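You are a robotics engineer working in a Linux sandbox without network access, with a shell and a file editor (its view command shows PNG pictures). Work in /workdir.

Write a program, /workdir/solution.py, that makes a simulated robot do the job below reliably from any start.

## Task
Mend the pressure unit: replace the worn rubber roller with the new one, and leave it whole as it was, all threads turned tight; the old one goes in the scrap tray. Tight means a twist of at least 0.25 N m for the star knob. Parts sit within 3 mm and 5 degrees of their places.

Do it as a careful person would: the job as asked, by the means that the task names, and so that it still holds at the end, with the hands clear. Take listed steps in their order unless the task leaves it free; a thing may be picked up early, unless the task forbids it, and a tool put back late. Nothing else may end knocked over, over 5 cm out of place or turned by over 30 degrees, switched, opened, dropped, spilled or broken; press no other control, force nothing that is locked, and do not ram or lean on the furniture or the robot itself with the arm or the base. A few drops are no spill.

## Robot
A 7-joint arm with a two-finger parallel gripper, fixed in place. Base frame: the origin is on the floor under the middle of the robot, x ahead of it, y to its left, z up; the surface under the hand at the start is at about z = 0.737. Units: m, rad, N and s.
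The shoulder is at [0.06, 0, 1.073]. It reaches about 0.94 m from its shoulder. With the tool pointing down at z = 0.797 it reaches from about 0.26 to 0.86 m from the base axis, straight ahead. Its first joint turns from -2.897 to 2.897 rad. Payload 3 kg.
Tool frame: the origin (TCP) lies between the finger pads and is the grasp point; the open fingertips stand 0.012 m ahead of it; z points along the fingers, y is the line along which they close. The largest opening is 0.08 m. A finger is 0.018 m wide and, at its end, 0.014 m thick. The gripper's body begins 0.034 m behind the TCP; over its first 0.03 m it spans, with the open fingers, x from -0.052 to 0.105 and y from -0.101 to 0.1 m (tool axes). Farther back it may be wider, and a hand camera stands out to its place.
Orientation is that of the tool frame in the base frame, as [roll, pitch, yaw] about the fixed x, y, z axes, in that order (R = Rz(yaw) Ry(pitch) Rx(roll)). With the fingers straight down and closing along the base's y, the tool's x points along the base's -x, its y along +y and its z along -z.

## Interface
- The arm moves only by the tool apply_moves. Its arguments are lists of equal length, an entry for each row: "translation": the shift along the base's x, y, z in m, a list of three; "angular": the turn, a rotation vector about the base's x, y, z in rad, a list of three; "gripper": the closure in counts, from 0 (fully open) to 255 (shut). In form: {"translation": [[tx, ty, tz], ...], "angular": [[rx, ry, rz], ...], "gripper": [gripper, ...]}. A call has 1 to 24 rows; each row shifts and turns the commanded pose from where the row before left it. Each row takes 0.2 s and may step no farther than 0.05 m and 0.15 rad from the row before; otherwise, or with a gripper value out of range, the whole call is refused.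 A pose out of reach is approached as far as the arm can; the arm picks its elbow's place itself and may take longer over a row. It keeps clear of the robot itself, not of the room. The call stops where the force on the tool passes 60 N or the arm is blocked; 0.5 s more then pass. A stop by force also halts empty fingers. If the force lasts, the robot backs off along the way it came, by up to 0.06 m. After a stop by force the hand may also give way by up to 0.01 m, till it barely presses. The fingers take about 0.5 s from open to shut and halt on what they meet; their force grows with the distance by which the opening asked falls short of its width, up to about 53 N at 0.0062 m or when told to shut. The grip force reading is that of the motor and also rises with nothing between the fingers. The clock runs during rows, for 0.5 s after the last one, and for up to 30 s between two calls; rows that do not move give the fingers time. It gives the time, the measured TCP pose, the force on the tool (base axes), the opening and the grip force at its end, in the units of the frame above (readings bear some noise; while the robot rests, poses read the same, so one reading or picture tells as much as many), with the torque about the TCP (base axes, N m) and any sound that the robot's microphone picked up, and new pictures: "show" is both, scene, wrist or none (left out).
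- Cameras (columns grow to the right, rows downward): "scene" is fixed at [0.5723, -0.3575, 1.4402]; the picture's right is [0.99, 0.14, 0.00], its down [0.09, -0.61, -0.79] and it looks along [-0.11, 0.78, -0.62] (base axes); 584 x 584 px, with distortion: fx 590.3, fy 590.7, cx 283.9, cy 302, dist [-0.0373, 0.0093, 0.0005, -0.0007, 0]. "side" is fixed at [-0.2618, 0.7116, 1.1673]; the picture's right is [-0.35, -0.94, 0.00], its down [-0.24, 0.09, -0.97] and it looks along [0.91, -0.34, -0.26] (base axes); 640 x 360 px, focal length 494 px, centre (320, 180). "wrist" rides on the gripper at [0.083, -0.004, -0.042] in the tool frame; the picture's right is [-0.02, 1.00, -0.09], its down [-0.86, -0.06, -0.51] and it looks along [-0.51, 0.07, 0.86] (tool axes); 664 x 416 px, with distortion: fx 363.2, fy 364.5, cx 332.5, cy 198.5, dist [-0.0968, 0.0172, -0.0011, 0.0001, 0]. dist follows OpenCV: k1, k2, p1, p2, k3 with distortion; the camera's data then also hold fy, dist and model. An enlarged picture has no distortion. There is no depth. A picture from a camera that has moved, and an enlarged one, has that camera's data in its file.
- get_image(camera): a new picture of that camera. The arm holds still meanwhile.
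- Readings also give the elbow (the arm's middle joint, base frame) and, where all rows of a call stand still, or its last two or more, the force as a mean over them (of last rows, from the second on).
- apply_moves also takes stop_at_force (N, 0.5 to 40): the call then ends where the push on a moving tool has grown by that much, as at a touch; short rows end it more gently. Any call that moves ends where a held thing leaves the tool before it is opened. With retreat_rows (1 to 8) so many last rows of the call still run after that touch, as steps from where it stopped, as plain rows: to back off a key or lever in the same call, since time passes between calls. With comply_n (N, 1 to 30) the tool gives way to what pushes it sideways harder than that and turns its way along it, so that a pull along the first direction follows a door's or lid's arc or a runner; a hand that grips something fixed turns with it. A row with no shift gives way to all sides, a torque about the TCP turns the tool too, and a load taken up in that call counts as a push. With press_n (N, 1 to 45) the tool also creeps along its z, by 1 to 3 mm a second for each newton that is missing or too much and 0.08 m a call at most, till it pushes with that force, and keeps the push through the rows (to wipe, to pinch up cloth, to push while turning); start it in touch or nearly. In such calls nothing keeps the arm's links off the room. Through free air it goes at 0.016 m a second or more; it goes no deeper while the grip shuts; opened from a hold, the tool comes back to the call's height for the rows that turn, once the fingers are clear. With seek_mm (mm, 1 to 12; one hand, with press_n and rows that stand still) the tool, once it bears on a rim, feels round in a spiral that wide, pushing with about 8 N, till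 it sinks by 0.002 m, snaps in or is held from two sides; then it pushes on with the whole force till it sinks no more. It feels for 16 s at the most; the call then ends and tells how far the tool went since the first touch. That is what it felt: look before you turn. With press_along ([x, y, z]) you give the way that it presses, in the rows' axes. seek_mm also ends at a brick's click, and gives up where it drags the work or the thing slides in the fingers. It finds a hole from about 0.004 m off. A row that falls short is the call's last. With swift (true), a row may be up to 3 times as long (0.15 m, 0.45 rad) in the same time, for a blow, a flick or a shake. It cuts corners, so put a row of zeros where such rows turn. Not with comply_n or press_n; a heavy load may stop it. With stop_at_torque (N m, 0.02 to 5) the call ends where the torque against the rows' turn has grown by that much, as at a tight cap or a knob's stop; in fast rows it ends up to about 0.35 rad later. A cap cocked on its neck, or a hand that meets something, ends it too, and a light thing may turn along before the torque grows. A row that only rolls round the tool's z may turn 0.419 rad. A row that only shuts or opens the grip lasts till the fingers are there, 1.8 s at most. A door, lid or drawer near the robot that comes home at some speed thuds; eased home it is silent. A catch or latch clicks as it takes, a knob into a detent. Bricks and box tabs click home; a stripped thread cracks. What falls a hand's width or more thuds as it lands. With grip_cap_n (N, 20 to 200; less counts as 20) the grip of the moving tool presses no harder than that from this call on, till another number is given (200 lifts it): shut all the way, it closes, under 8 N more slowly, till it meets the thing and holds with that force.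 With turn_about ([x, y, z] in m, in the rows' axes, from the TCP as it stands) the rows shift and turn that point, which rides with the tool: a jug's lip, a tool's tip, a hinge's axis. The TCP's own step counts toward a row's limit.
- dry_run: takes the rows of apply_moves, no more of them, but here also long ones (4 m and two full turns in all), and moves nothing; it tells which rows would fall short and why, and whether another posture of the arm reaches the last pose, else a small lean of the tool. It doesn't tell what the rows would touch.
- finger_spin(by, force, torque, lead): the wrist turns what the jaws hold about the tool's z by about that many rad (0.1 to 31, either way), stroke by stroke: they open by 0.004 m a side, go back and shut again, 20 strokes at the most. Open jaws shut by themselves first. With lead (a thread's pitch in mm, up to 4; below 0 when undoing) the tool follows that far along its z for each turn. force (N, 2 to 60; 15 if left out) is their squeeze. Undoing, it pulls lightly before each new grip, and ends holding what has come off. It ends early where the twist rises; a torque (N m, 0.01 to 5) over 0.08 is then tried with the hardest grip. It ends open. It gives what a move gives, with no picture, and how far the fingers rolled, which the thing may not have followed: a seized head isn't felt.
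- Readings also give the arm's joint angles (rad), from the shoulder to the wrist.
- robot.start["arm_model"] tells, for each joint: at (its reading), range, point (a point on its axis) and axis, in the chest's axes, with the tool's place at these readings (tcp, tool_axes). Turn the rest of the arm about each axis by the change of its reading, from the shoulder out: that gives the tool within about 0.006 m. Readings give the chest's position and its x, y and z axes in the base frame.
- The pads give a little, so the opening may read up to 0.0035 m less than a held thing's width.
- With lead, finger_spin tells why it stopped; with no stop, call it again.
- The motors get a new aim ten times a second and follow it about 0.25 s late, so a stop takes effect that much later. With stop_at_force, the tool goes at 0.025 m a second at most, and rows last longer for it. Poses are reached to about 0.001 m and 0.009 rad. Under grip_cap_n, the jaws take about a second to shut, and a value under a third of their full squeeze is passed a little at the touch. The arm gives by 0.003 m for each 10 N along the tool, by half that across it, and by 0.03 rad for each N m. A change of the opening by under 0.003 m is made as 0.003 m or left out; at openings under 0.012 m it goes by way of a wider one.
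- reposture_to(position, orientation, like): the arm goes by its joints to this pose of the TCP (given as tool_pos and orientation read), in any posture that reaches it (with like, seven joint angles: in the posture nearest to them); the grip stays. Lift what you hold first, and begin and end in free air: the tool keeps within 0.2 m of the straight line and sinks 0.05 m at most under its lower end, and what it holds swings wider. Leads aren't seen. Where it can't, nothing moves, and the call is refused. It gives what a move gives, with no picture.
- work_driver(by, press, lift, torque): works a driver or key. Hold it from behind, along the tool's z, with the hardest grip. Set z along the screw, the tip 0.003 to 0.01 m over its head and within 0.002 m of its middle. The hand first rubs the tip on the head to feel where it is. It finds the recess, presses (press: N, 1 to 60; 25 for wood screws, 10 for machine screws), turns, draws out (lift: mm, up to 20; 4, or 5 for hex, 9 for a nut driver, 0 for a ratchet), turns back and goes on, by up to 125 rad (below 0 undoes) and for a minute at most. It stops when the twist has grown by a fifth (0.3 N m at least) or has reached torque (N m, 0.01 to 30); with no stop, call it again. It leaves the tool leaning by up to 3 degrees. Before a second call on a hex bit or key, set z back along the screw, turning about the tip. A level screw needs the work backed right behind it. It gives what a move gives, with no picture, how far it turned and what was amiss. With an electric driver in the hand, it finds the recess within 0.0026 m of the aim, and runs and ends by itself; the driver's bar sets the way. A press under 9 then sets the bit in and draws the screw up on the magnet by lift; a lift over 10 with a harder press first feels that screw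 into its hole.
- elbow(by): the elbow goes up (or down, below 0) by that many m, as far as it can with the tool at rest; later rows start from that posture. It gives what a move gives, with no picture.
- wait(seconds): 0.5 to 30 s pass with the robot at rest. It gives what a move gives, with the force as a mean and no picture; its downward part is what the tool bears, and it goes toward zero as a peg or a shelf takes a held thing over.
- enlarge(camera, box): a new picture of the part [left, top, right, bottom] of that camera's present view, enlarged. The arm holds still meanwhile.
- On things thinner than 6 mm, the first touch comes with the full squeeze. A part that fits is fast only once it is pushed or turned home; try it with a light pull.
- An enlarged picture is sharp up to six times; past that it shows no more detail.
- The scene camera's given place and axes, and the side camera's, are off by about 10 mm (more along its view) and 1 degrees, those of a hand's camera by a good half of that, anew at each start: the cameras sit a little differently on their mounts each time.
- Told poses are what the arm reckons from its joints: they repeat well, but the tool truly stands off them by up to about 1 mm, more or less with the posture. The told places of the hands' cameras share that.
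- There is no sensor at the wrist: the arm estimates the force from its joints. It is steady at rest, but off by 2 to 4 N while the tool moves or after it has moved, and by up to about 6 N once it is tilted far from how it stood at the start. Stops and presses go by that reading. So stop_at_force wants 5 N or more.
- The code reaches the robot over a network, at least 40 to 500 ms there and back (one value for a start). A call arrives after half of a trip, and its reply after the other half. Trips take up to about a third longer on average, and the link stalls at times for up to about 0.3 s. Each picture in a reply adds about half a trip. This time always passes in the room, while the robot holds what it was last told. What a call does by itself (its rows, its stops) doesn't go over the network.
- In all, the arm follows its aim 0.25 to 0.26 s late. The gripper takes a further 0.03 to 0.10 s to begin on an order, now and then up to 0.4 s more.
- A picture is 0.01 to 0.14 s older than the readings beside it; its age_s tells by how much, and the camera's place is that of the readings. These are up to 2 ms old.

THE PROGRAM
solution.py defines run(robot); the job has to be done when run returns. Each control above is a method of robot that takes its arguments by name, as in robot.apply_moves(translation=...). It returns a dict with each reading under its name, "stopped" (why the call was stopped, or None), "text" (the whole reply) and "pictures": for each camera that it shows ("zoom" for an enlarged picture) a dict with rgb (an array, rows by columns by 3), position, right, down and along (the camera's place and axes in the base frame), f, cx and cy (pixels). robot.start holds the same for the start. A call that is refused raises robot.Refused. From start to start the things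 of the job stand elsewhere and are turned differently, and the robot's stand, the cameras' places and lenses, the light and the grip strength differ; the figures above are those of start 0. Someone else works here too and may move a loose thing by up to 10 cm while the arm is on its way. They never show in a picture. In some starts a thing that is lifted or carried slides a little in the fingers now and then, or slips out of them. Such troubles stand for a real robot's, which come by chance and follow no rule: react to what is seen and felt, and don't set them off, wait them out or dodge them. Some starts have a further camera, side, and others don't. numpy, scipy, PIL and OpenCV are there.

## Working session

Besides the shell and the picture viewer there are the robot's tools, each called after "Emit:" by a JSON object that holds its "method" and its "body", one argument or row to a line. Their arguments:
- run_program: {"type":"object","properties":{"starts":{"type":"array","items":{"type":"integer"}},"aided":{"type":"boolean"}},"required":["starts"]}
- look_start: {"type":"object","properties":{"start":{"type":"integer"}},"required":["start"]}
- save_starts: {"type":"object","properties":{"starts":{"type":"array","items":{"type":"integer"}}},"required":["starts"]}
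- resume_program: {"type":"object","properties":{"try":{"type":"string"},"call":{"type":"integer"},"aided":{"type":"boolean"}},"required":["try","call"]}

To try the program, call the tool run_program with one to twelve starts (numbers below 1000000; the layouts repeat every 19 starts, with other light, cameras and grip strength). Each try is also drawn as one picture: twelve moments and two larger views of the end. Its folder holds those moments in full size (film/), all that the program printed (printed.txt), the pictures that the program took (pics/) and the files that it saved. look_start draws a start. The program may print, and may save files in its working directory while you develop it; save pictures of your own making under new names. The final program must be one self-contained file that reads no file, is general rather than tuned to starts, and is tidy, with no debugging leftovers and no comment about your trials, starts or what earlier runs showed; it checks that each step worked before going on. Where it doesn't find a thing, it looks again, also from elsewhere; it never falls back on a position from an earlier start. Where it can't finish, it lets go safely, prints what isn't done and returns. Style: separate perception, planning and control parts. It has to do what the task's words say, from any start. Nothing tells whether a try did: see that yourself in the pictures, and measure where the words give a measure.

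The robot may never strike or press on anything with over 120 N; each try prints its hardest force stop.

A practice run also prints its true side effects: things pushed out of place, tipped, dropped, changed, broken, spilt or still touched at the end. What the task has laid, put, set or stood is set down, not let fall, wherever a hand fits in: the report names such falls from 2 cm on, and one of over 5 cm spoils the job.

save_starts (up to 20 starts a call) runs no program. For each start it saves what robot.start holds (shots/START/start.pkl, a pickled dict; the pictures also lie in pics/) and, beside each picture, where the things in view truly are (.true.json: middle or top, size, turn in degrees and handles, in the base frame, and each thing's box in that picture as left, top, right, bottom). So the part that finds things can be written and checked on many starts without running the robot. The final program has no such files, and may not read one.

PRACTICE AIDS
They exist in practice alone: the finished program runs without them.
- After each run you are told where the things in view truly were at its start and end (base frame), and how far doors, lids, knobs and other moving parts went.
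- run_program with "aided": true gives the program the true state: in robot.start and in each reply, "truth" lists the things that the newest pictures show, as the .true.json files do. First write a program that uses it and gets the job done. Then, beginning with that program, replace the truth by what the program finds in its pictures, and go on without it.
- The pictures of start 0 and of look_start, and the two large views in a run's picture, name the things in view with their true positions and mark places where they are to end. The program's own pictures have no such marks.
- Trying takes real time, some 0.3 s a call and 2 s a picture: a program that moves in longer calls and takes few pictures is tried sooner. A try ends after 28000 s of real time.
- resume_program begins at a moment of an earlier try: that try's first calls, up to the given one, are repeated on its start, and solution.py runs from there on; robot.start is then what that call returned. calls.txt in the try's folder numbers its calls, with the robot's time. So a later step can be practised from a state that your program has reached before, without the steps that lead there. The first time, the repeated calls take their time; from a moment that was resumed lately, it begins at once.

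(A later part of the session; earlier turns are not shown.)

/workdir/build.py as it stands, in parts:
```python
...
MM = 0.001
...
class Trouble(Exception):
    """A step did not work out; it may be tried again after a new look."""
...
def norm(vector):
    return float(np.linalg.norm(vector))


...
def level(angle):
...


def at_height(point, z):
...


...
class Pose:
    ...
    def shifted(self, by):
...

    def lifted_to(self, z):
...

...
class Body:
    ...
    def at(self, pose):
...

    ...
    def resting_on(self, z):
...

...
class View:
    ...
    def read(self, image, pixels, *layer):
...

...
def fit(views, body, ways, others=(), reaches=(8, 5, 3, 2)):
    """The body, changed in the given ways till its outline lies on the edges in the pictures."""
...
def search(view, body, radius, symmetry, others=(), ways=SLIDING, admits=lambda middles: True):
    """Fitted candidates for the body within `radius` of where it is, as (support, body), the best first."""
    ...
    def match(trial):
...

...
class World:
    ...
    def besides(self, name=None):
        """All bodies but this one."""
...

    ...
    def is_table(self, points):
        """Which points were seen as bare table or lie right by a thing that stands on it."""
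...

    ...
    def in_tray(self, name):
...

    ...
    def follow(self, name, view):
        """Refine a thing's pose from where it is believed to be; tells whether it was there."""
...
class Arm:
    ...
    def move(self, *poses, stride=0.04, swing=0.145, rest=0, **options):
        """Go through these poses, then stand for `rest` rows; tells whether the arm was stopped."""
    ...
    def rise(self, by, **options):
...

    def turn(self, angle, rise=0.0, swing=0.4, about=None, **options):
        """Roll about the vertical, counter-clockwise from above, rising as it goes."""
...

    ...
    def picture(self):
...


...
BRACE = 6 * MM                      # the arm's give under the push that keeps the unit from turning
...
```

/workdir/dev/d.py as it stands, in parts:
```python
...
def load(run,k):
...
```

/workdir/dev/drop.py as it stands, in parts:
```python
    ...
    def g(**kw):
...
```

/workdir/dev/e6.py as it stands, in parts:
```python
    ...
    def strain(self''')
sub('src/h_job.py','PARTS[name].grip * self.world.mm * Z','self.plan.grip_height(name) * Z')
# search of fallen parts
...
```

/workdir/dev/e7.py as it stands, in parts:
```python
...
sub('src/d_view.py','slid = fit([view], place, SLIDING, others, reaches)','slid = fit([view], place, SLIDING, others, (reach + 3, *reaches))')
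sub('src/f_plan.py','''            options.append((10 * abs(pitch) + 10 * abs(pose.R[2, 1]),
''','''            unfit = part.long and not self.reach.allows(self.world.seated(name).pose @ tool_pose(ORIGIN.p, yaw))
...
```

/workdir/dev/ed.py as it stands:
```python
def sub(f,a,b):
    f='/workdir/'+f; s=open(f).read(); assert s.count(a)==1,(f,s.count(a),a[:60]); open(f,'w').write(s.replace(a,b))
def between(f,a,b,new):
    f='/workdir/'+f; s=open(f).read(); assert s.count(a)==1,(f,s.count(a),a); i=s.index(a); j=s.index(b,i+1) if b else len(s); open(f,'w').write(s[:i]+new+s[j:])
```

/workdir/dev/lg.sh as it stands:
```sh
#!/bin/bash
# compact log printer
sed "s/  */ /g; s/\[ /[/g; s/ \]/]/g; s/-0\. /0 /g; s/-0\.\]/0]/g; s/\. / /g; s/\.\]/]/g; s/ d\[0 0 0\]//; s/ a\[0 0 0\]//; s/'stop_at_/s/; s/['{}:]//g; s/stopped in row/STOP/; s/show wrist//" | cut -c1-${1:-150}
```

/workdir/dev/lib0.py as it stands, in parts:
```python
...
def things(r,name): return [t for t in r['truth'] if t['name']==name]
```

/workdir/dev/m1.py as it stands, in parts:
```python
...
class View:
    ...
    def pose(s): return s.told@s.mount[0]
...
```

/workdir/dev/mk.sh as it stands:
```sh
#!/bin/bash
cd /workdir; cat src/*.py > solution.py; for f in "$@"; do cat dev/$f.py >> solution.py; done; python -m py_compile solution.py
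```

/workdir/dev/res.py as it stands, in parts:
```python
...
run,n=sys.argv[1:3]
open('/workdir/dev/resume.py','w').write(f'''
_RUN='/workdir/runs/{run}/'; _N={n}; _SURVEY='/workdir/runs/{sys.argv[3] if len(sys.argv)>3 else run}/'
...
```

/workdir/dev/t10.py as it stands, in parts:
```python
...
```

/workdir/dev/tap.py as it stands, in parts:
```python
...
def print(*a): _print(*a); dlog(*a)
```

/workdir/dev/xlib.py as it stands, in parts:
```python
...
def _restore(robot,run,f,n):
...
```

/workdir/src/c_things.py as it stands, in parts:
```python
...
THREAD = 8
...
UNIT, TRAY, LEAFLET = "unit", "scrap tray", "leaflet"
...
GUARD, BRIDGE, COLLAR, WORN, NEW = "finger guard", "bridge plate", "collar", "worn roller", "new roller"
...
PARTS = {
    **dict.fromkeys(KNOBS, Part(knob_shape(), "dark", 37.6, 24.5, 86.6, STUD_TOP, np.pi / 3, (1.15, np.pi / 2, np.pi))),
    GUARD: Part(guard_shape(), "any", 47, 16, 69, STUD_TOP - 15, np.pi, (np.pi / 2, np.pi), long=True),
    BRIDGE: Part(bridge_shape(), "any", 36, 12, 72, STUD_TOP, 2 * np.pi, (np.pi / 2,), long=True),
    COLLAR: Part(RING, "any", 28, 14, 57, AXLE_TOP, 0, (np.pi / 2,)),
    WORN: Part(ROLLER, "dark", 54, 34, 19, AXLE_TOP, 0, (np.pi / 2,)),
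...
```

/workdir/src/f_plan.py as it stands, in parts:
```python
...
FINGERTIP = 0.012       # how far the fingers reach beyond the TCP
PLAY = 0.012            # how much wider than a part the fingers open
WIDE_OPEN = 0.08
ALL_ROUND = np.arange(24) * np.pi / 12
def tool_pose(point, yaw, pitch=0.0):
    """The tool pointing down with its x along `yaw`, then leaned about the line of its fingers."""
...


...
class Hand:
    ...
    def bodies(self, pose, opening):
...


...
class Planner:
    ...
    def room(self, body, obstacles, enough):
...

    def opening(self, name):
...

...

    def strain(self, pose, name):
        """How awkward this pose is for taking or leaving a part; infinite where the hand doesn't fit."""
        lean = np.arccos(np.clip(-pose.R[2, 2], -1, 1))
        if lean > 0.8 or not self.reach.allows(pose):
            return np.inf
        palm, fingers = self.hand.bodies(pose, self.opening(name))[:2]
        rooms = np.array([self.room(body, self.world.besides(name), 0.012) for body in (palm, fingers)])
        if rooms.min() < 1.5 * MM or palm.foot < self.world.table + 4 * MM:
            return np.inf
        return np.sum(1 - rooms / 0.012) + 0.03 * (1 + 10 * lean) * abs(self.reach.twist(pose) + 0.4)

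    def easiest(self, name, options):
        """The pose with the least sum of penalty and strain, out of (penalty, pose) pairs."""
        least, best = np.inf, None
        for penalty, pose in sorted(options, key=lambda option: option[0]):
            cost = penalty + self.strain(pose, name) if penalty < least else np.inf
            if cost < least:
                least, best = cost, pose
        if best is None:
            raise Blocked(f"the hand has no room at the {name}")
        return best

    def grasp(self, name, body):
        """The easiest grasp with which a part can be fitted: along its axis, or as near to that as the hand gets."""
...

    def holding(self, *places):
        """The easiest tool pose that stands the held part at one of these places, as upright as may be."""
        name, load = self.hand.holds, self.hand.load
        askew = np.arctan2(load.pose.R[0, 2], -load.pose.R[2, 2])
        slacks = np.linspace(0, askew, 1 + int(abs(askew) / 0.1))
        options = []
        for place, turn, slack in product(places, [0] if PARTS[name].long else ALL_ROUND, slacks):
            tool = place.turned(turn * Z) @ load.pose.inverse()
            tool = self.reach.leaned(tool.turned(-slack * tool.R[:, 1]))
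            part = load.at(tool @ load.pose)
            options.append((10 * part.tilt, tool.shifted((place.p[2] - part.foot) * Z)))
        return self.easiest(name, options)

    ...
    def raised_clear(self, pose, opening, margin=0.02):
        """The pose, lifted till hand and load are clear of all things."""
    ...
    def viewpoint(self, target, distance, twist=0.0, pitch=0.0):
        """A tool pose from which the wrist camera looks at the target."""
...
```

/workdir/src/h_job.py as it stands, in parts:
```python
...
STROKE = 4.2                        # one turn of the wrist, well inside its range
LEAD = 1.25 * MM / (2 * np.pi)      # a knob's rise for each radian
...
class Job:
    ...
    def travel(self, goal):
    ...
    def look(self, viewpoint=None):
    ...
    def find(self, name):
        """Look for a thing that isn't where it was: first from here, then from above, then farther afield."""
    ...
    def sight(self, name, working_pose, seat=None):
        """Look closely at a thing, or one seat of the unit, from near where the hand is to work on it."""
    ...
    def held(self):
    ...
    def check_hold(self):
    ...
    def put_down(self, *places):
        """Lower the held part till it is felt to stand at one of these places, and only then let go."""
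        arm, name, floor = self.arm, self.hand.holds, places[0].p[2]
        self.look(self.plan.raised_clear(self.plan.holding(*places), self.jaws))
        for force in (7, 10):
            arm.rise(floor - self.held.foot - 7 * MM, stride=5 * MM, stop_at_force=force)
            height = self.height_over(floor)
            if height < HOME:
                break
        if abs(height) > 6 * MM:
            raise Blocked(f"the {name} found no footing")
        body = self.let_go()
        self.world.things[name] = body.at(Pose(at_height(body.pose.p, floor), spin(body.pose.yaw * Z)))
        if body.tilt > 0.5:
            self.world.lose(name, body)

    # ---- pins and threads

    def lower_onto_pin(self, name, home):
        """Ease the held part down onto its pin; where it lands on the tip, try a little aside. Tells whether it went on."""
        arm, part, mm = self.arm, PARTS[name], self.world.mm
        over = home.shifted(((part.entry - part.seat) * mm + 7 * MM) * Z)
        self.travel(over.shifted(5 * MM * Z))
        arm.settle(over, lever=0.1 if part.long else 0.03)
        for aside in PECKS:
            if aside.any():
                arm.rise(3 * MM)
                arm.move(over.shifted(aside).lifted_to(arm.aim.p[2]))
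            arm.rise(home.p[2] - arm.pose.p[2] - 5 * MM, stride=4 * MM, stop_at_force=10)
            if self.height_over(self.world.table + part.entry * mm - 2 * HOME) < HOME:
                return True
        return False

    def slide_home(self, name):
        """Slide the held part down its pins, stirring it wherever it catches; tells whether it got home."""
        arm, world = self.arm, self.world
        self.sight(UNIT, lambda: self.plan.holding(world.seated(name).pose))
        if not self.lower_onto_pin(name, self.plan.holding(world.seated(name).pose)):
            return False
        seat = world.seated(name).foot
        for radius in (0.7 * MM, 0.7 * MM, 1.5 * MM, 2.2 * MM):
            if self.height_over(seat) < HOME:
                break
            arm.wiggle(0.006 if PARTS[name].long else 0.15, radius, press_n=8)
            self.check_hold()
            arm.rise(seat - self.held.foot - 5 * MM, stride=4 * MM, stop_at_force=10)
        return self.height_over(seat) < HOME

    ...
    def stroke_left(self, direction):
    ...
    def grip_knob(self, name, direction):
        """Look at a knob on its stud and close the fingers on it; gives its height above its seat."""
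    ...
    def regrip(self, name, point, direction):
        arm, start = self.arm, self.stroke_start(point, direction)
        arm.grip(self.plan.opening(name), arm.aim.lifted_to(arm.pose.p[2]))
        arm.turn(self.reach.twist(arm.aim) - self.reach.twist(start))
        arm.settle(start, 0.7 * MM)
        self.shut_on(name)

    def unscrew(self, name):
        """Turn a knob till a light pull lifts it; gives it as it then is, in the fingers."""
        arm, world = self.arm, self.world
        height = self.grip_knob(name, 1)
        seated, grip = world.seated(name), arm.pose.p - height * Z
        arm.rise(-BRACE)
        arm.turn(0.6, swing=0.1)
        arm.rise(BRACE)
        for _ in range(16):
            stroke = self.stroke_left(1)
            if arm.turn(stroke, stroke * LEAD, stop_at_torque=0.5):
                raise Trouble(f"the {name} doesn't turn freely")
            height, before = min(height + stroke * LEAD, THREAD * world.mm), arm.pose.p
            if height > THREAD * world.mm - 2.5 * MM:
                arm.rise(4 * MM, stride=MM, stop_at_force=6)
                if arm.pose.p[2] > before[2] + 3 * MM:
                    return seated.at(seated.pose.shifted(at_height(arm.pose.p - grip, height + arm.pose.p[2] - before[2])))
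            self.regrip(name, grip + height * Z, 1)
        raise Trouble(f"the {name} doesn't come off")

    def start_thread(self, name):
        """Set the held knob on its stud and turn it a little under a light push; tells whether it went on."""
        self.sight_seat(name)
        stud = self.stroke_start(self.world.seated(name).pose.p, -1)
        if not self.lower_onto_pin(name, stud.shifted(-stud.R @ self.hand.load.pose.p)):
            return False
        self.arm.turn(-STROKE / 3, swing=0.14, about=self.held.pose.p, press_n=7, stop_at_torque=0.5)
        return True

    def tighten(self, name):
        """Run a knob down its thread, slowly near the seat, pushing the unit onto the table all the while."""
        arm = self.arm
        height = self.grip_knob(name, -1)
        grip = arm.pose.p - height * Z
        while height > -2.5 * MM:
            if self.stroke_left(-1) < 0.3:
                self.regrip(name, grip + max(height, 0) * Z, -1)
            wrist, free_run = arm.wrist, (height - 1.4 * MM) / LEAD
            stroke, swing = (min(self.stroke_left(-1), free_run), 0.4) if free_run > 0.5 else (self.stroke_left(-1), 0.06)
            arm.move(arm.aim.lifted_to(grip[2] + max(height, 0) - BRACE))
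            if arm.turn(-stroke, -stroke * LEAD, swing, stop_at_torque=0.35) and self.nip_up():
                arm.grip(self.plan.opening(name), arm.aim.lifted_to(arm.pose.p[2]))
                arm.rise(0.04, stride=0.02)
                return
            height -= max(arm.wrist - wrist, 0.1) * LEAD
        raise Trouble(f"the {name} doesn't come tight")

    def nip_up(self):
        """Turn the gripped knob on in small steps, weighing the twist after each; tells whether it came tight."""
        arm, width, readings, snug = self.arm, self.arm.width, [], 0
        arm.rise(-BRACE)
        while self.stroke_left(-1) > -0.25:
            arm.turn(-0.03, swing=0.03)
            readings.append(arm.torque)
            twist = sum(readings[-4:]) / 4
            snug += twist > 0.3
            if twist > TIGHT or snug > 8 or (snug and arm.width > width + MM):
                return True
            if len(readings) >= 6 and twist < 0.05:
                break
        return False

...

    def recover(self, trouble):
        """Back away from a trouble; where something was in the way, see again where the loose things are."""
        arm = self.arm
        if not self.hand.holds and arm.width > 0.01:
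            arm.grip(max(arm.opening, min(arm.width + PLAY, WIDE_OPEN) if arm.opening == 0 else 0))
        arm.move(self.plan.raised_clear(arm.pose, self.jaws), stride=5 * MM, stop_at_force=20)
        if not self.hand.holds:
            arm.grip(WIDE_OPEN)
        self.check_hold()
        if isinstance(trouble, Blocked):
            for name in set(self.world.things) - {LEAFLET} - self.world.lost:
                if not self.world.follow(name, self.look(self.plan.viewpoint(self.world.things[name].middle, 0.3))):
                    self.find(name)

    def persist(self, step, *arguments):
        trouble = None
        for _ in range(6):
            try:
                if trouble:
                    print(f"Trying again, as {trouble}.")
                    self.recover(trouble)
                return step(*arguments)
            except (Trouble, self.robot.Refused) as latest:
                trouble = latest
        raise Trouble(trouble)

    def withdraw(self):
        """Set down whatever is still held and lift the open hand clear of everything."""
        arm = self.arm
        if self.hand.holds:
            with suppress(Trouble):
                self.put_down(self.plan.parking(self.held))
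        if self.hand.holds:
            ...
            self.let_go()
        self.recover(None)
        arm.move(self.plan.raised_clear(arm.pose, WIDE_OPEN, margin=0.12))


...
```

```bash
cd /workdir && grep -n "" runs/019_start8/calls.txt | sed -n '444,447p' | cut -c1-160; cat > dev/x1.py <<'E'
def _run(robot):
    j=_restore(robot,'019_start8','v041.pkl',445); a=j.arm; a.opening=0
    a.rise(-BRACE)
    for k in range(14):
        a.turn(-0.06,swing=0.03); t=[a.torque]
        for _ in range(3): a.move(rest=1); t.append(a.torque)
        u=[]
        for _ in range(3): r=robot.wait(seconds=1); u.append(r['wrist_torque'][2])
        if k==0: print(r['text'])
        print(round(a.wrist,2),t,u,round(a.reply['ft_force'][2]),round(a.width*1000,1))
    a.picture(); print([(t['name'],t['centre'],t['yaw']) for t in _S['truth'] if 'knob' in t['name'] or 'base' in t['name']])
E
dev/mk.sh tap xlib x1
```

```text
444:444 835.5 s apply_moves
445:445 836.3 s apply_moves
446:446 837.2 s apply_moves
447:447 838.0 s apply_moves
```

Emit:
{"method": "resume_program", "body": {
  "try": "019_start8",
  "call": 445,
  "aided": true
}}

```text
start 8: the program ran to its end; ended at 958 s after 100 calls; force stops 0; side effects: pu knob2 is still touched; picture: runs/020_start8/film.png
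truly, at the start (base frame, m): new roller middle [0.414, 0.423, 0.751], turned 93.0 degrees; steel roller middle [0.175, 0.543, 0.776], turned -3.0 degrees; steel roller middle [0.221, 0.541, 0.776], turned -3.0 degrees; bridge plate middle [0.168, 0.544, 0.807], turned -3.0 degrees; finger guard middle [0.168, 0.544, 0.807], turned -3.0 degrees; star knob middle [0.075, 0.548, 0.829], turned 114.0 degrees; star knob middle [0.26, 0.539, 0.829], turned -3.0 degrees; worn rubber roller middle [0.119, 0.546, 0.769], turned -3.0 degrees; scrap top [0.521, 0.495, 0.737], turned -7.0 degrees; roller base middle [0.168, 0.544, 0.78], turned -3.0 degrees
truly, at the end (base frame, m): new roller middle [0.13, 0.587, 0.769], turned 32.0 degrees; steel roller middle [0.184, 0.568, 0.776], turned -19.0 degrees; steel roller middle [0.227, 0.553, 0.776], turned -19.0 degrees; bridge plate middle [0.177, 0.57, 0.807], turned -20.0 degrees; finger guard middle [0.177, 0.57, 0.807], turned -20.0 degrees; star knob middle [0.089, 0.601, 0.829], turned 100.0 degrees; star knob middle [0.264, 0.539, 0.829], turned -25.0 degrees; worn rubber roller middle [0.523, 0.489, 0.755], turned 38.0 degrees; scrap top [0.522, 0.495, 0.737], turned -7.0 degrees; roller base middle [0.177, 0.57, 0.78], turned -20.0 degrees; roller leaflet middle [0.22, 0.755, 0.866], turned -9.0 degrees; scrap tray middle [0.522, 0.495, 0.749], turned -7.0 degrees
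clock: 846.1
tool_pos: [0.2626, 0.5373, 0.8361]
orientation: [-3.136, 0.014, -1.422]
ft_force: [-3.2, -5.5, 22.0]
mean force: [-1.12, -5.24, 22.27]
wrist_torque: [0.24, -1.09, -0.13]
gripper_width: 0.0344
grasp_force: 56.8
joint angles: [1.044, 0.449, 0.161, 2.138, -0.129, 0.55, -0.421]
elbow: [0.1542, 0.1892, 1.3218]
chest position: [-0.0002, -0.0004, 1.0731]
chest axes: [[1.0, 0.0, 0.0002], [0.0, 1.0, 0.0005], [-0.0002, -0.0005, 1.0]]
-0.42 [0.29, 0.15, 0.36, -0.06] [-0.08, -0.06, -0.13] 24 34.4
-0.36 [-0.27, -0.09, 0.36, 0.16] [-0.31, -0.27, -0.24] 20 34.4
-0.32 [0.43, 0.4, 0.2, -0.35] [-0.34, -0.29, -0.22] 17 34.4
-0.26 [0.53, -0.38, -0.24, 0.52] [0.24, 0.19, -0.52] 22 34.4
-0.2 [0.67, 0.13, -0.52, 0.62] [0.74, 0.6, 0.59] 22 34.4
-0.15 [0.57, -0.11, 0.64, 0.33] [0.24, -0.62, -0.47] 21 34.4
-0.1 [0.22, 0.38, -0.51, -0.14] [-0.27, -0.23, 0.69] 18 34.4
-0.04 [0.76, -0.11, 0.66, -0.5] [-0.56, -0.21, -0.25] 17 34.4
0.01 [0.97, 0.58, -0.6, 0.78] [0.76, 0.72, 0.38] 17 34.4
0.06 [-0.24, -0.07, 0.74, -0.47] [-0.58, -0.57, -0.57] 17 34.4
0.12 [0.33, 0.56, -0.44, -0.22] [-0.2, 0.76, 0.66] 21 34.4
0.18 [0.93, -0.18, 0.78, 0.41] [0.43, -0.49, -0.33] 21 34.4
0.24 [0.82, 0.4, -0.53, -0.19] [0.65, 0.64, 0.7] 22 34.4
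0.29 [0.78, -0.42, -0.2, 0.39] [0.46, 0.35, -0.58] 20 34.4
[('star knob', [0.089, 0.601, 0.829], 100.0), ('star knob', [0.264, 0.539, 0.829], -25.0), ('roller base', [0.177, 0.57, 0.78], -20.0)]
cpu 1 calls 545 pics 9
```

```bash
cd /workdir && cat > dev/knobs.py <<'E'
import pickle,glob,sys,numpy as np
def rel(T):
    b=[t for t in T if t['name']=='roller base']; K=[t for t in T if t['name']=='star knob']
    if not b or len(K)<2: return None
    b=b[0]; d=np.array([np.cos(np.radians(b['yaw'])),np.sin(np.radians(b['yaw'])),0])
    K.sort(key=lambda k:np.dot(k['centre'],d))
    return [int((k['yaw']-b['yaw']+180)%360-180) for k in K],b['yaw'],[round((k['foot_top_z'][0]-b['foot_top_z'][0])*1000) for k in K]
for r in sys.argv[1:]:
  for d in sorted(glob.glob(f'/workdir/runs/{r}_*')):
    F=sorted(glob.glob(d+'/v*.pkl'))
    R=[rel(pickle.load(open(f,'rb'))['truth']) for f in F[:2]+F[-3:]]
    R=[x for x in R if x]
    print(d[-11:],R[0],R[-1])
E
python dev/knobs.py 013 014 019
```

```text
/013_start1 ([0, 88], 2.0, [83, 85]) ([64, 109], 2.0, [83, 83])
013_start12 ([119, 0], 6.0, [85, 83]) ([60, 175], 6.0, [0, 0])
/013_start2 ([0, -147], 11.0, [82, 84]) ([61, -167], 11.0, [0, 0])
/013_start3 ([0, 64], -22.0, [86, 89]) ([83, 44], -22.0, [0, 0])
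/013_start4 ([-28, 0], -7.0, [84, 81]) ([13, 65], -34.0, [81, 81])
/013_start5 ([-164, 0], 3.0, [84, 83]) ([65, -25], 3.0, [83, 84])
/013_start6 ([0, 80], 10.0, [83, 84]) ([175, -92], 11.0, [0, 0])
/013_start9 ([154, 0], -45.0, [86, 85]) ([43, 105], -45.0, [0, 0])
014_start19 ([136, -57], -49.0, [82, 82]) ([-23, -79], -49.0, [-9, 0])
014_start21 ([0, -147], 11.0, [82, 84]) ([-176, -153], 21.0, [0, 0])
014_start23 ([-28, 0], -7.0, [84, 81]) ([5, 3], -10.0, [-1, 0])
014_start26 ([127, 0], -36.0, [85, 85]) ([98, 148], -36.0, [0, 0])
014_start27 ([117, 0], -3.0, [83, 82]) ([154, 23], -3.0, [0, 0])
014_start29 ([0, -146], -14.0, [80, 82]) ([164, -10], -13.0, [0, 0])
014_start30 ([0, 157], -123.0, [81, 82]) ([-69, -108], -123.0, [0, 0])
014_start32 ([-87, 105], -58.0, [84, 83]) ([160, -36], -58.0, [0, 0])
014_start33 ([0, -55], 14.0, [83, 85]) ([-90, -74], 14.0, [0, 0])
014_start34 ([0, 138], -36.0, [87, 87]) ([70, -167], -37.0, [87, 87])
019_start11 ([0, 157], -123.0, [81, 82]) ([67, -11], -123.0, [81, 81])
019_start13 ([-87, 105], -58.0, [84, 83]) ([150, -23], -59.0, [83, 83])
019_start14 ([0, -55], 14.0, [83, 85]) ([-77, -156], 27.0, [83, 83])
019_start16 ([0, -134], -5.0, [87, 87]) ([-146, 99], -6.0, [86, 86])
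019_start17 ([63, 0], 6.0, [86, 84]) ([0, 59], 6.0, [0, 0])
019_start18 ([63, 95], 8.0, [82, 82]) ([-63, 101], 8.0, [81, 81])
019_start22 ([0, 64], -22.0, [86, 89]) ([133, 104], -23.0, [86, 86])
/019_start8 ([117, 0], -3.0, [83, 82]) ([119, -1], -7.0, [82, 82])
```

```bash
cd /workdir && cat > dev/x1.py <<'E'
def _run(robot):
    j=_restore(robot,'019_start8','v041.pkl',470); a=j.arm; a.opening=0
    def rel():
        a.picture(); return [t['yaw'] for t in _S['truth'] if 'knob' in t['name'] or 'base' in t['name']]
    print(rel())
    a.rise(-BRACE)
    for k in range(14):
        a.turn(0.04,swing=0.04); t=[a.torque]
        for _ in range(4): a.move(rest=1); t.append(a.torque)
        print(round(a.wrist,2),t,round(a.reply['ft_force'][2]),rel())
E
dev/mk.sh tap xlib x1
```

```text
(no output)
```

Emit:
{"method": "resume_program", "body": {
  "try": "019_start8",
  "call": 470,
  "aided": true
}}

```text
start 8: the program ran to its end; ended at 933 s after 86 calls; force stops 0; side effects: pu knob2 is still touched; picture: runs/021_start8/film.png
truly, at the start (base frame, m): new roller middle [0.414, 0.423, 0.751], turned 93.0 degrees; steel roller middle [0.175, 0.543, 0.776], turned -3.0 degrees; steel roller middle [0.221, 0.541, 0.776], turned -3.0 degrees; bridge plate middle [0.168, 0.544, 0.807], turned -3.0 degrees; finger guard middle [0.168, 0.544, 0.807], turned -3.0 degrees; star knob middle [0.075, 0.548, 0.829], turned 114.0 degrees; star knob middle [0.26, 0.539, 0.829], turned -3.0 degrees; worn rubber roller middle [0.119, 0.546, 0.769], turned -3.0 degrees; scrap top [0.521, 0.495, 0.737], turned -7.0 degrees; roller base middle [0.168, 0.544, 0.78], turned -3.0 degrees
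truly, at the end (base frame, m): new roller middle [0.122, 0.562, 0.769], turned 43.0 degrees; steel roller middle [0.178, 0.554, 0.776], turned -8.0 degrees; steel roller middle [0.223, 0.547, 0.776], turned -8.0 degrees; bridge plate middle [0.171, 0.554, 0.807], turned -9.0 degrees; finger guard middle [0.171, 0.554, 0.807], turned -8.0 degrees; star knob middle [0.079, 0.568, 0.829], turned 111.0 degrees; star knob middle [0.262, 0.541, 0.829], turned 16.0 degrees; worn rubber roller middle [0.523, 0.489, 0.755], turned 38.0 degrees; scrap top [0.522, 0.495, 0.737], turned -7.0 degrees; roller base middle [0.171, 0.555, 0.78], turned -8.0 degrees; roller leaflet middle [0.22, 0.755, 0.866], turned -9.0 degrees; scrap tray middle [0.522, 0.495, 0.749], turned -7.0 degrees
[112.0, -8.0, -7.0]
0.1 [0.6, 0.32, -0.71, 0.65, 0.2] 23 [113.0, -7.0, -7.0]
0.06 [0.3, -0.66, -0.37, 0.3, -0.53] 22 [113.0, -5.0, -7.0]
0.02 [-0.83, -0.47, 0.6, -0.51, -0.23] 24 [113.0, -4.0, -7.0]
-0.02 [-0.7, -0.21, 0.38, -0.49, -0.23] 24 [112.0, -3.0, -7.0]
-0.05 [-0.8, 0.72, 0.3, -0.58, 0.77] 20 [112.0, -2.0, -7.0]
-0.09 [-0.73, 0.32, -0.22, 0.73, 0.36] 23 [112.0, -1.0, -8.0]
-0.12 [-0.1, -0.56, -0.21, 0.41, -0.57] 20 [112.0, 0.0, -8.0]
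-0.16 [0.4, 0.4, -0.48, 0.55, 0.4] 25 [112.0, 3.0, -8.0]
-0.19 [-0.08, -0.54, -0.34, 0.52, 0.33] 25 [112.0, 5.0, -8.0]
-0.23 [0.08, -0.48, 0.55, 0.31, -0.51] 18 [111.0, 7.0, -8.0]
-0.27 [-0.52, -0.31, 0.43, -0.43, -0.27] 21 [111.0, 9.0, -8.0]
-0.3 [-0.47, -0.21, 0.42, -0.36, -0.18] 22 [111.0, 11.0, -8.0]
-0.33 [-0.45, -0.23, 0.37, -0.19, 0.13] 23 [111.0, 14.0, -8.0]
-0.37 [0.32, 0.4, 0.35, 0.37, 0.3] 25 [111.0, 16.0, -8.0]
cpu 1 calls 556 pics 23
```

```bash
cd /workdir && cat > dev/turns.py <<'E'
import re,glob,sys,pickle,numpy as np
for f in sorted(sum((glob.glob(f'/workdir/runs/{r}_*/log.txt') for r in sys.argv[1:]),[])):
    s=open(f).read(); sc=re.search(r'calibrate.* s(\d\.\d+)',s)
    for sec in s.split('\n==')[1:]:
        h=sec.split('\n')[0]
        if 'star knob' not in h or 'refit' not in h: continue
        q=None; tot=0; tq=0; ev=[]
        for l in sec.split('\n'):
            m=re.search(r' y(-?[\d.]+) F.* T(-?[\d.]+) w[\d.]+ q(-?[\d.]+)',l)
            v=re.match(r'  v(\d+)',l)
            if v: last=int(v[1])
            if 'height_on_pin' in l:
                st=pickle.load(open(f.replace('log.txt',f'v{last:03d}.pkl'),'rb')); T=st['truth']; tr=''
                if T:
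                    k=min((t for t in T if 'knob' in t['name']),key=lambda t:np.linalg.norm(st['tool'][0]-t['centre'])); g=[t for t in T if 'guard' in t['name']]
                    tr=f"(T{(k['foot_top_z'][0]-g[0]['foot_top_z'][1])*1000:.0f})" if g else ''
                ev.append(f'@{tot:.2f} h'+l.split()[-1]+tr)
            if not m: continue
            q2,y2=float(m[3]),np.radians(float(m[1])); a=re.search(r' a\[(.*?)\]',l)[1].split()
            if q is not None and 'g255' in l and ('stop_at_torque' in l or (' n1 ' in l and abs(float(a[-1]))>1)):
                dq=q2-q; dy=dq+((y-y2)-dq+np.pi)%(2*np.pi)-np.pi; tot+=dy/6.283*1.25; tq+=dq/6.283*1.25
            if 'stop_at_torque' in l and 'stopped' in l: ev.append(f'STOP{tot:.2f}')
            q,y=q2,y2
        print(f.split('/')[-2],sc[1],f'yaw {tot:.2f} q {tq:.2f}',*ev)
E
python dev/turns.py 019
```

```text
019_start11 0.932 yaw 6.48 q 5.82 @0.28 h5.46(T6) STOP6.47 @6.48 h0.0(T0)
019_start11 0.932 yaw 6.49 q 5.83 @0.28 h5.45(T6) STOP6.39 @6.49 h-0.27(T0)
019_start13 0.948 yaw 7.94 q 7.25 @0.28 h5.93(T7) STOP7.91 @7.94 h-1.09(T0)
019_start13 0.948 yaw 7.98 q 7.18 @0.28 h6.37(T7) STOP7.92 @7.98 h-0.58(T0)
019_start14 0.942 yaw 8.25 q 7.45 @0.28 h6.47(T7) STOP8.19 @8.25 h-1.54(T0)
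019_start14 0.942 yaw 8.26 q 7.65 @0.28 h5.7(T7) STOP8.18 STOP8.23 @8.26 h-1.57(T0)
019_start16 0.991 yaw 7.14 q 6.50 @0.28 h6.18(T6) STOP7.08 @7.14 h-0.61(T-1)
019_start16 0.991 yaw 7.15 q 6.50 @0.28 h5.78(T6) STOP7.10 @7.15 h-0.72(T0)
019_start18 0.927 yaw 7.95 q 7.13 @0.28 h6.07(T7) STOP7.87 @7.95 h-0.58(T0)
019_start18 0.927 yaw 7.94 q 7.12 @0.28 h5.76(T7) STOP7.89 @7.94 h-1.21(T0)
019_start22 0.988 yaw 9.05 q 8.44 @0.28 h6.87(T8) STOP9.02 @9.05 h-1.18(T0)
019_start22 0.988 yaw 9.05 q 8.35 @0.28 h7.16(T8) STOP9.01 @9.05 h-1.25(T0)
019_start8 0.945 yaw 6.70 q 6.01 @0.28 h5.62(T6) STOP6.62 STOP6.66 @6.70 h-0.15(T0)
019_start8 0.945 yaw 6.72 q 6.03 @0.28 h5.85(T6) STOP6.59 STOP6.65 @6.72 h-0.25(T0)
```

```bash
cd /workdir && cat > /tmp/e.py <<'E'
import sys; sys.path.insert(0,'/workdir/dev')
from ed import *
J='src/h_job.py'; P='src/f_plan.py'
sub(J,"""        arm.grip(self.plan.opening(name), arm.aim.lifted_to(arm.pose.p[2]))
        arm.turn(self.reach.twist""","""        arm.grip(self.plan.opening(name), tool_pose(at_height(point, arm.pose.p[2]), arm.aim.yaw))
        arm.turn(self.reach.twist""")
between(J,"    def unscrew(self, name):","    def start_thread",'''    def pulls_off(self):
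        """Pull lightly at the gripped knob; tells whether it came along."""
        arm, before = self.arm, self.arm.pose.p[2]
        arm.move(arm.aim.lifted_to(before + 5 * MM), stride=MM, stop_at_force=6)
        if arm.pose.p[2] > before + 2 * MM:
            return True
        arm.move(arm.aim.lifted_to(before - MM))
        return False

    def unscrew(self, name):
        """Turn a knob till a light pull lifts it; gives it as it then is, in the fingers.

        While it turns stiffly, the unit is pushed onto the table.
        """
        arm, world = self.arm, self.world
        height = self.grip_knob(name, 1)
        seated, grip, stiff = world.seated(name), arm.pose.p - height * Z, True
        for _ in range(16):
            if stiff:
                arm.rise(-BRACE)
                arm.turn(0.6, swing=0.1)
                arm.rise(BRACE)
            stiff = arm.turn(self.stroke_left(1), self.stroke_left(1) * LEAD, stop_at_torque=0.35)
            height, before = min(height + (STROKE - self.stroke_left(1)) * LEAD, THREAD * world.mm), arm.pose.p
            if not stiff and height > THREAD * world.mm - 3.5 * MM and self.pulls_off():
                return seated.at(seated.pose.shifted(at_height(arm.pose.p - grip, height + arm.pose.p[2] - before[2])))
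            self.regrip(name, grip + height * Z, 1)
        raise Trouble(f"the {name} doesn't come off")

''')
sub(J,"while height > -2.5 * MM:","while height > -4 * MM:")
sub(J,"readings.append(arm.torque)","readings.append(abs(arm.torque))")
sub(J,"if len(readings) >= 6 and twist < 0.05:","if len(readings) >= 6 and twist < 0.1:")
sub(J,"arm.rise(home.p[2] - arm.pose.p[2] - 5 * MM, stride=4 * MM, stop_at_force=10)","arm.rise(home.p[2] - arm.pose.p[2] - 5 * MM, stride=3 * MM, stop_at_force=10)")
sub(J,"arm.rise(seat - self.held.foot - 5 * MM, stride=4 * MM, stop_at_force=10)","arm.rise(seat - self.held.foot - 5 * MM, stride=3 * MM, stop_at_force=10)")
sub(J,"arm.rise(floor - self.held.foot - 7 * MM, stride=5 * MM, stop_at_force=force)","arm.rise(floor - self.held.foot - 7 * MM, stride=4 * MM, stop_at_force=force)")
sub(J,"    # ---- pins and threads\n",'''    def drag_clear(self, name):
        """Slide a part that the open hand can't get at into the open, under the shut fingertips."""
        arm, body = self.arm, self.world.things[name]
        press, slide = self.plan.drag(name)
        arm.grip(0)
        self.travel(press.lifted_to(body.top + FINGERTIP + 6 * MM))
        arm.move(press.shifted(-BRACE * Z), stride=3 * MM, stop_at_force=8)
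        arm.rise(-BRACE / 2)
        arm.move(arm.aim.shifted(slide), stride=5 * MM, stop_at_force=25)
        self.world.things[name] = body.at(body.pose.shifted(at_height(arm.pose.p - press.p, 0)))
        arm.rise(0.04, stride=0.02)

    # ---- pins and threads
''')
between(J,"    def recover(self, trouble):","    def persist",'''    def back_off(self):
        """Lift the hand clear, letting go of anything that it isn't meant to hold."""
        arm = self.arm
        if not self.hand.holds and arm.width > 0.01:
            arm.grip(max(arm.opening, min(arm.width + PLAY, WIDE_OPEN) if arm.opening == 0 else 0))
        arm.move(self.plan.raised_clear(arm.pose, self.jaws), stride=5 * MM, stop_at_force=20)
        if not self.hand.holds:
            arm.grip(WIDE_OPEN)
        self.check_hold()

    def make_room(self):
        """See again where the loose things are, and free any part that is hemmed in."""
        world = self.world
        loose = sorted(set(world.things) - {LEAFLET} - world.lost)
        for name in loose:
            if not world.follow(name, self.look(self.plan.viewpoint(world.things[name].middle, 0.3))):
                self.find(name)
        for name in loose:
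            if name in PARTS and not (self.hand.holds or world.in_tray(name) or self.plan.can_grasp(name, world.things[name])):
                self.sight(name, lambda: self.plan.drag(name)[0])
                self.drag_clear(name)

''')
sub(J,"""                    self.recover(trouble)
""","""                    self.back_off()
                if isinstance(trouble, Blocked):
                    self.make_room()
""")
sub(J,"self.recover(None)","self.back_off()")
sub(P,'''    def strain(self, pose, name):
        """How awkward this pose is for taking or leaving a part; infinite where the hand doesn't fit."""''','''    def strain(self, pose, name, shut=False):
        """How awkward this pose is for working on a part; infinite where the hand doesn't fit."""''')
sub(P,"palm, fingers = self.hand.bodies(pose, self.opening(name))[:2]","palm, fingers = self.hand.bodies(pose, 0 if shut else self.opening(name))[:2]")
sub(P,"def easiest(self, name, options):","def easiest(self, name, options, shut=False):")
sub(P,"cost = penalty + self.strain(pose, name) if","cost = penalty + self.strain(pose, name, shut) if")
sub(P,"    def holding(self, *places):",'''    def can_grasp(self, name, body):
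        with suppress(Blocked):
            return bool(self.grasp(name, body))
        return False

    def drag(self, name):
        """Where to set the shut fingers on a hemmed-in part, and a free slide after which it can be grasped."""
        body, others = self.world.things[name], self.world.besides(name)
        press = self.easiest(name, [(10 * abs(pitch), tool_pose(body.middle + (FINGERTIP + 5 * MM) * Z, yaw, pitch))
                                    for yaw, pitch in product(ALL_ROUND, (0, -0.3, 0.3, -0.6, 0.6))], shut=True)
        least = self.room(body, others, 5 * MM) - MM
        for length in (0.06, 0.1, 0.14):
            slides = [length * level(way) for way in ALL_ROUND]
            rooms = np.array([[self.room(body.at(body.pose.shifted(share * slide)), others, 0.15)
                               for share in np.linspace(0.2, 1, 5)] for slide in slides])
            for k in np.argsort(-rooms[:, -1])[:8]:
                midway, end = (body.at(body.pose.shifted(share * slides[k])) for share in (0.8, 1))
                if (rooms[k].min() > least and self.world.is_table(end.resting_on(self.world.table).corners).all()
                        and self.strain(press.shifted(slides[k]), name, shut=True) < np.inf and self.can_grasp(name, midway)):
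                    return press, slides[k]
        raise Trouble(f"the {name} is hemmed in")

    def holding(self, *places):''')
E
python /tmp/e.py && grep -n -E "^==|DROP|Trying|seek_fallen" runs/019_start17/log.txt | cut -c1-170; ls runs/019_start17/state*; grep -n -B3 -A1 "Trying again, as the hand has no room" runs/019_start17/log.txt | head -8 | bash dev/lg.sh
```

```text
1:== survey call 0 t 0
35:== set_aside first star knob call 18 t 72
113:== set_aside second star knob call 88 t 201
187:== set_aside finger guard call 154 t 332
196:DROP finger guard [ 0.  -0.2 74.7]
198:Trying again, as the finger guard slipped out of the fingers.
209:  * seek_fallen finger guard True [ 79.6 678.1 820.9] [ 79.6 678.  812.3] y6.07 t0.5 s0.958 TRUE [([0.079, 0.678, 0.821], 0)]
229:== set_aside bridge plate call 181 t 382
245:DROP bridge plate [  1.   -0.2 108.4]
247:Trying again, as the bridge plate slipped out of the fingers.
258:  * seek_fallen bridge plate True [ 41.4 567.8 751.8] [ 41.4 567.8 746. ] y4.31 t0.0 s0.958 TRUE [([0.041, 0.568, 0.752], 0)]
259:Trying again, as the hand has no room at the bridge plate.
290:Trying again, as the hand has no room at the bridge plate.
321:Trying again, as the hand has no room at the bridge plate.
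352:Trying again, as the hand has no room at the bridge plate.
runs/019_start17/state0.pkl
runs/019_start17/state154.pkl
runs/019_start17/state18.pkl
runs/019_start17/state181.pkl
runs/019_start17/state88.pkl
256- * convincing bridge plate True q0.98 c1.00 [41.4 567.8 746] y4.31 t0.6 s0.958
257- * convincing bridge plate False q0.98 c1.00 [41.4 567.8 746] y4.31 t0.6 s0.958
258- * seek_fallen bridge plate True [41.4 567.8 751.8] [41.4 567.8 746] y4.31 t0.0 s0.958 TRUE [([0.041, 0.568, 0.752], 0)]
259Trying again, as the hand has no room at the bridge plate.
260- #202 t420 n2 g0 -> p[30.2 545.4 986] y2.8 F[0.8 -1.6 -1.5] T0.09 w80.0 q-1.44 
--
287- #218 t452 n1 g0  -> p[-103.4 578.6 970.4] y-76.3 F[1.7 -1.1 -2.9] T0.14 w80.0 q0.23 
288- v27 
```

```bash
cd /workdir && sed -i 's/        for _ in range(16):/        for _ in range(20):/' src/h_job.py && sed -n 250,255p runs/019_start17/log.txt | bash dev/lg.sh 90; v=$(head -258 runs/019_start17/log.txt | grep -E "^  v[0-9]+" | tail -1 | tr -dc 0-9); echo $v; cat > dev/x1.py <<E
def _run(robot):
    j=_restore(robot,'019_start17','v0$v.pkl',201); a=j.arm
    j.persist(j.set_aside,BRIDGE)
    for n in (COLLAR,): j.persist(j.set_aside,n)
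    print(_tr('bridge'))
E
dev/mk.sh tap xlib x1
```

```text
 #198 t412 n15 d[-13.2 -40.4 96] a[0 0 -89.4] g0 -> p[-22.6 521.7 986.4] y-83.2 F[0.7 -0.3
 #199 t412 n1 g0  -> p[-22.7 521.9 986.4] y-82.9 F[0.7 -0.2 -1.1] T0.06 w80.0 q0.09 
 v19 
 #200 t416 n11 d[52.8 24.2 0] a[0 0 85.9] g0 -> p[30.3 545.4 986.1] y2.9 F[0.8 -1.8 -1.5] 
 #201 t417 n1 g0  -> p[30.2 545.4 986.1] y2.8 F[0.9 -1.6 -1.5] T0.09 w80.0 q-1.44 
 v20 
20
```

Emit:
{"method": "resume_program", "body": {
  "try": "019_start17",
  "call": 201,
  "aided": true
}}

```text
start 17: the program ran to its end; ended at 530 s after 57 calls; force stops 0; side effects: none; picture: runs/022_start17/film.png
truly, at the start (base frame, m): new roller middle [0.318, 0.647, 0.764], turned 25.0 degrees; steel roller middle [0.087, 0.679, 0.79], turned 6.0 degrees; steel roller middle [0.133, 0.684, 0.79], turned 6.0 degrees; bridge plate middle [0.08, 0.678, 0.821], turned 6.0 degrees; finger guard middle [0.08, 0.678, 0.821], turned 6.0 degrees; star knob middle [-0.014, 0.668, 0.846], turned 69.0 degrees; star knob middle [0.174, 0.688, 0.844], turned 6.0 degrees; worn rubber roller middle [0.03, 0.672, 0.783], turned 6.0 degrees; scrap top [0.443, 0.699, 0.75], turned -11.0 degrees; roller base middle [0.08, 0.678, 0.794], turned 6.0 degrees
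truly, at the end (base frame, m): new roller middle [0.318, 0.647, 0.764], turned 25.0 degrees; brass collar middle [-0.103, 0.698, 0.753], turned -23.0 degrees; steel roller middle [0.087, 0.679, 0.79], turned 6.0 degrees; steel roller middle [0.133, 0.684, 0.79], turned 6.0 degrees; bridge plate middle [0.077, 0.517, 0.752], turned 6.0 degrees; finger guard middle [-0.224, 0.505, 0.755], turned 7.0 degrees; star knob middle [-0.096, 0.617, 0.76], turned 6.0 degrees; star knob middle [0.256, 0.738, 0.76], turned 65.0 degrees; worn rubber roller middle [0.03, 0.672, 0.783], turned 6.0 degrees; scrap top [0.443, 0.699, 0.75], turned -11.0 degrees; roller base middle [0.08, 0.678, 0.794], turned 6.0 degrees; roller leaflet middle [0.072, 1.026, 0.879], turned 8.0 degrees
The bridge plate isn't seen where it was; looking for it.
Trying again, as the hand has no room at the bridge plate.
[('bridge p', [0.077, 0.517, 0.752], 0, None)]
cpu 18 calls 258 pics 23
```

```bash
cd /workdir && grep -v "^  v" runs/022_start17/log.txt | sed -n '1,62p' | grep -v "n1 d\[0. 0. 0.\] a\[0. 0. 0.\]" | bash dev/lg.sh 135
```

```text
== set_aside bridge plate call 201 t 417
 #202 t418 n3 d[0.2 21 -46.5] a[-0.1 0.1 3.6] g0 -> p[29.7 566.4 939.9] y6.4 F[-0.9 1.1 -0.8] T0.11 w80.0 q-1.38 
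 * convincing bridge plate False q0.10 c1.00 [-8.9 561.2 845.4] y-173.00 t0.2 s0.958
The bridge plate isnt seen where it was; looking for it.
 * convincing bridge plate False q0.37 c1.00 [-120.9 526.3 844.9] y-173.71 t0.0 s0.958
 * convincing bridge plate False q0.35 c1.00 [-110.8 527.4 845] y6.39 t0.0 s0.958
 * convincing bridge plate False q0.29 c1.00 [-121.6 532.9 845] y6.88 t0.0 s0.958
 * convincing bridge plate False q0.19 c1.00 [-70.4 531.7 845] y5.38 t0.0 s0.958
 * convincing bridge plate False q0.19 c1.00 [-66.3 532 845.1] y-174.61 t0.0 s0.958
 #204 t425 n14 d[-53.8 -45.6 46.4] a[-0.1 -0.2 -89.4] g0 -> p[-23.2 521.1 986.6] y-83.2 F[-1.1 -0.6 -0.7] T0.13 w80.0 q0.09 
 * convincing bridge plate False q0.38 c1.00 [24.5 778 845.2] y8.88 t0.0 s0.958
 * convincing bridge plate False q0.36 c1.00 [23.6 778.5 845] y-170.90 t0.0 s0.958
 * convincing bridge plate False q0.27 c1.00 [26.2 772.9 845] y-161.30 t0.0 s0.958
 * convincing bridge plate False q0.19 c1.00 [1.3 774 845] y151.49 t0.0 s0.958
 #206 t434 n11 d[54 24.2 0] a[0 0 85.9] g0 -> p[30.2 545.3 986.3] y2.9 F[-0.5 1.4 -0.5] T0.07 w80.0 q-1.45 
 * convincing bridge plate True q0.97 c1.00 [41.6 567.9 746.4] y4.31 t0.6 s0.958
 * convincing bridge plate False q0.97 c1.00 [41.6 567.9 746.4] y4.31 t0.6 s0.958
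 * seek_fallen bridge plate True [41.6 567.9 751.8] [41.6 567.9 746] y4.31 t0.0 s0.958 TRUE [([0.041, 0.568, 0.752], 0)]
Trying again, as the hand has no room at the bridge plate.
 #208 t443 n2 g0 -> p[30 545.2 986.3] y2.7 F[-0.5 1.4 -0.4] T0.06 w80.0 q-1.45 
 #209 t444 n1 d[-0.6 0.2 0] a[0 0 -0.3] g0 sforce 20 -> p[30 545.2 986.3] y2.7 F[-0.5 1.3 -0.4] T0.07 w80.0 q-1.45 
 #210 t445 n2 g0 -> p[30 545.2 986.3] y2.7 F[-0.5 1.4 -0.4] T0.06 w80.0 q-1.45 
 #211 t448 n13 d[-6.1 -17 -24.2] a[0 0 -90.8] g0 -> p[23 528.9 962] y-88.3 F[0.2 0.3 -0.1] T0.03 w80.0 q0.13 
 * convincing bridge plate True q0.98 c1.00 [41.7 567.6 746.1] y4.29 t0.0 s0.958
 #213 t452 n10 d[-244.2 -66.4 2.9] a[0 0 27.4] g0 -> p[-220.3 461.8 964.6] y-61.0 F[0 1.3 -2.4] T-0.04 w80.0 q0.21 
 * convincing finger guard True q0.98 c1.00 [-223.2 505 746.1] y6.64 t0.0 s0.958
 #215 t456 n7 d[116.9 114.9 5.6] a[0 0 -15.2] g0 -> p[-103.7 576.6 970.5] y-76.1 F[1.2 -0.6 0.5] T-0.02 w80.0 q0.26 
 * convincing first star knob True q0.46 c0.96 [-96.1 617.3 746] y172.19 t0.0 s0.958
 #217 t460 n15 d[389.2 40.9 4] a[0 0 -35.7] g0 -> p[285.3 617.5 974.3] y-111.7 F[-0.7 0.5 -0.2] T-0.02 w80.0 q0.20 
 * convincing new roller True q0.92 c0.89 [318.2 646.9 746] y6.37 t0.0 s0.958
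 #219 t464 n6 d[123 57.1 -3.2] a[0 0 -7] g0 -> p[409.2 674 971.8] y-118.9 F[-0.7 -1.1 0] T0.01 w80.0 q0.17 
 #221 t467 n8 d[-181.4 29.6 -0.8] a[0 0 13.9] g0 -> p[227.1 703.4 970.2] y-104.9 F[0 0.4 -1.3] T0.01 w80.0 q0.21 
 * convincing second star knob True q0.45 c0.96 [256.5 737 746.1] y-67.08 t0.0 s0.958
 #223 t470 n7 d[-167.3 -64.8 33.7] a[0 0 13.2] g0 -> p[60.8 639 1004.6] y-91.8 F[0.8 -1.5 -0.7] T0.08 w80.0 q0.21 
 * convincing unit True q0.82 c1.00 [80.3 677.9 745.9] y6.33 t0.0 s0.958
 #225 t474 n9 d[-18.3 -71.8 -195.4] a[0 0 31.7] g0 -> p[41.8 566.9 808.5] y-59.9 F[0.9 -0.8 1.1] T-0.01 w80.0 q-0.12 
 * convincing bridge plate True q0.91 c1.00 [41.6 567.6 745.6] y4.28 t0.0 s0.958
 #227 t477 n2 g255 -> p[41.9 566.7 808.6] y-59.9 F[1.4 -1.1 0.8] T-0.03 w0.0 q-0.12 
 #228 t478 n2 d[-0.1 0 -33.3] g255 -> p[41.6 567.1 775.2] y-59.9 F[-0.6 -1.5 -0.2] T-0.06 w0.0 q-0.08 
 #229 t480 n5 d[0 0 -12.7] g255 sforce 8 -> p[41.7 567.8 770] y-59.9 F[-0.7 -1.8 -0.5] T-0.02 w0.0 q-0.07 STOP 5 the force on the tool 
 #230 t480 n1 d[0 0 -3] g255 -> p[41.6 567.5 769.8] y-59.9 F[0.4 -3.2 6.3] T0.01 w0.0 q-0.07 
 #231 t484 n12 d[30 -52 0] g255 sforce 25 -> p[71.9 517 769.9] y-60.0 F[-2.1 1.2 6.7] T0.18 w0.0 q-0.09 
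 #232 t486 n2 d[0 0 40] g255 -> p[71 515.8 806.6] y-60.0 F[1 -0.7 -0.2] T0.04 w0.0 q-0.15 
 #233 t489 n9 d[34.9 74 33.5] a[0 0 64.2] g255 -> p[105.9 588.3 840] y4.0 F[0 0.9 -1.1] T0.23 w0.0 q-1.27 
 * convincing bridge plate True q0.92 c1.00 [71.6 518.6 745.6] y6.34 t0.0 s0.958
 #235 t493 n5 d[-35 -71.2 -62] a[0 0 2.1] g107 -> p[73.1 517.5 778] y5.9 F[-1.5 -0.2 -1.1] T0.05 w46.1 q-1.12 
 #236 t494 n4 d[0 0 -18] g107 sforce 10 -> p[72.8 518 760.1] y6.0 F[0.9 -0.6 -0.6] T0.11 w46.1 q-1.09 
 #237 t495 n1 d[-0.7 0.4 0.3] a[0 0.1 0.2] g107 -> p[71.7 518.4 759.9] y6.5 F[1.4 -1.5 -1.3] T0.06 w46.1 q-1.09 
 #238 t496 n2 g255 -> p[71.8 518.3 760.2] y6.4 F[1.4 -0.8 -1.1] T0.08 w34.2 q-1.09 
 #239 t499 n4 d[6.5 -1.7 45.3] a[0 0 -0.1] g255 -> p[78.2 516.3 806] y6.5 F[0.7 -0.3 0.1] T-0.03 w34.2 q-1.18 
```

```bash
cd /workdir && dev/mk.sh && time python dev/t14.py 2>&1 | tail -22 | cut -c1-160; dev/mk.sh tap
```

```text
True [0.37 0.36 0.73] 0.6708362102508545
013_start1 0.955 -52 [0, 0, 0, 0, 0, 0, 0, 0, 0, 0, 0, 0] 2
013_start12 0.949 -52 [0, 0, 0, 0, 0, 5, 0, 0, 0, 0, 0, 0] 1
013_start2 0.953 -52 [0, 0, 0, 0, 0, 11, 0, 0, 0, 0, 0, 0] 1
013_start3 0.991 -52 [0, 0, 0, 0, 0, 6, 0, 0, 0, 0, 0, 0] 1
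013_start4 0.934 -52 [0, 0, 0, 0, 0, 0, 0, 0, 0, 0, 0, 0] 1
013_start5 0.96 -52 [0, 0, 0, 0, 0, 0, 0, 0, 0, 0, 0, 0] 1
013_start6 0.948 -52 [0, 0, 0, 0, 0, 0, 0, 0, 0, 0, 0, 0] 1
013_start9 0.984 -52 [0, 0, 0, 0, 0, 12, 17, 0, 0, 0, 0, 0] 1
014_start19 0.931 -52 [0, 0, 0, 0, 0, 0, 0, 0, 0, 0, 0, 0] 2
014_start21 0.944 -52 [0, 0, 0, 0, 0, 12, 0, 0, 0, 0, 0, 0] 2
014_start23 0.933 -52 [0, 0, 0, 0, 0, 0, 0, 0, 0, 0, 0, 0] 1
014_start26 0.969 -52 [0, 0, 0, 0, 0, 0, 0, 0, 0, 0, 0, 0] 1
014_start27 0.942 -52 [0, 0, 0, 0, 0, 0, 0, 0, 0, 0, 0, 0] 1
014_start29 0.927 -52 [0, 0, 0, 0, 0, 20, 0, 0, 0, 0, 0, 0] 1
014_start30 0.932 -52 [0, 0, 0, 0, 0, 0, 0, 0, 0, 0, 0, 0] 1
014_start32 0.96 -52 [0, 0, 0, 0, 0, 0, 0, 0, 0, 0, 0, 0] 2
014_start33 0.951 -52 [0, 0, 0, 0, 0, 0, 0, 0, 0, 0, 0, 0] 1
014_start34 0.997 -52 [0, 0, 0, 0, 0, 0, 0, 0, 0, 0, 0, 0] 1
real	0m29.925s
user	0m29.941s
sys	0m0.143s
```

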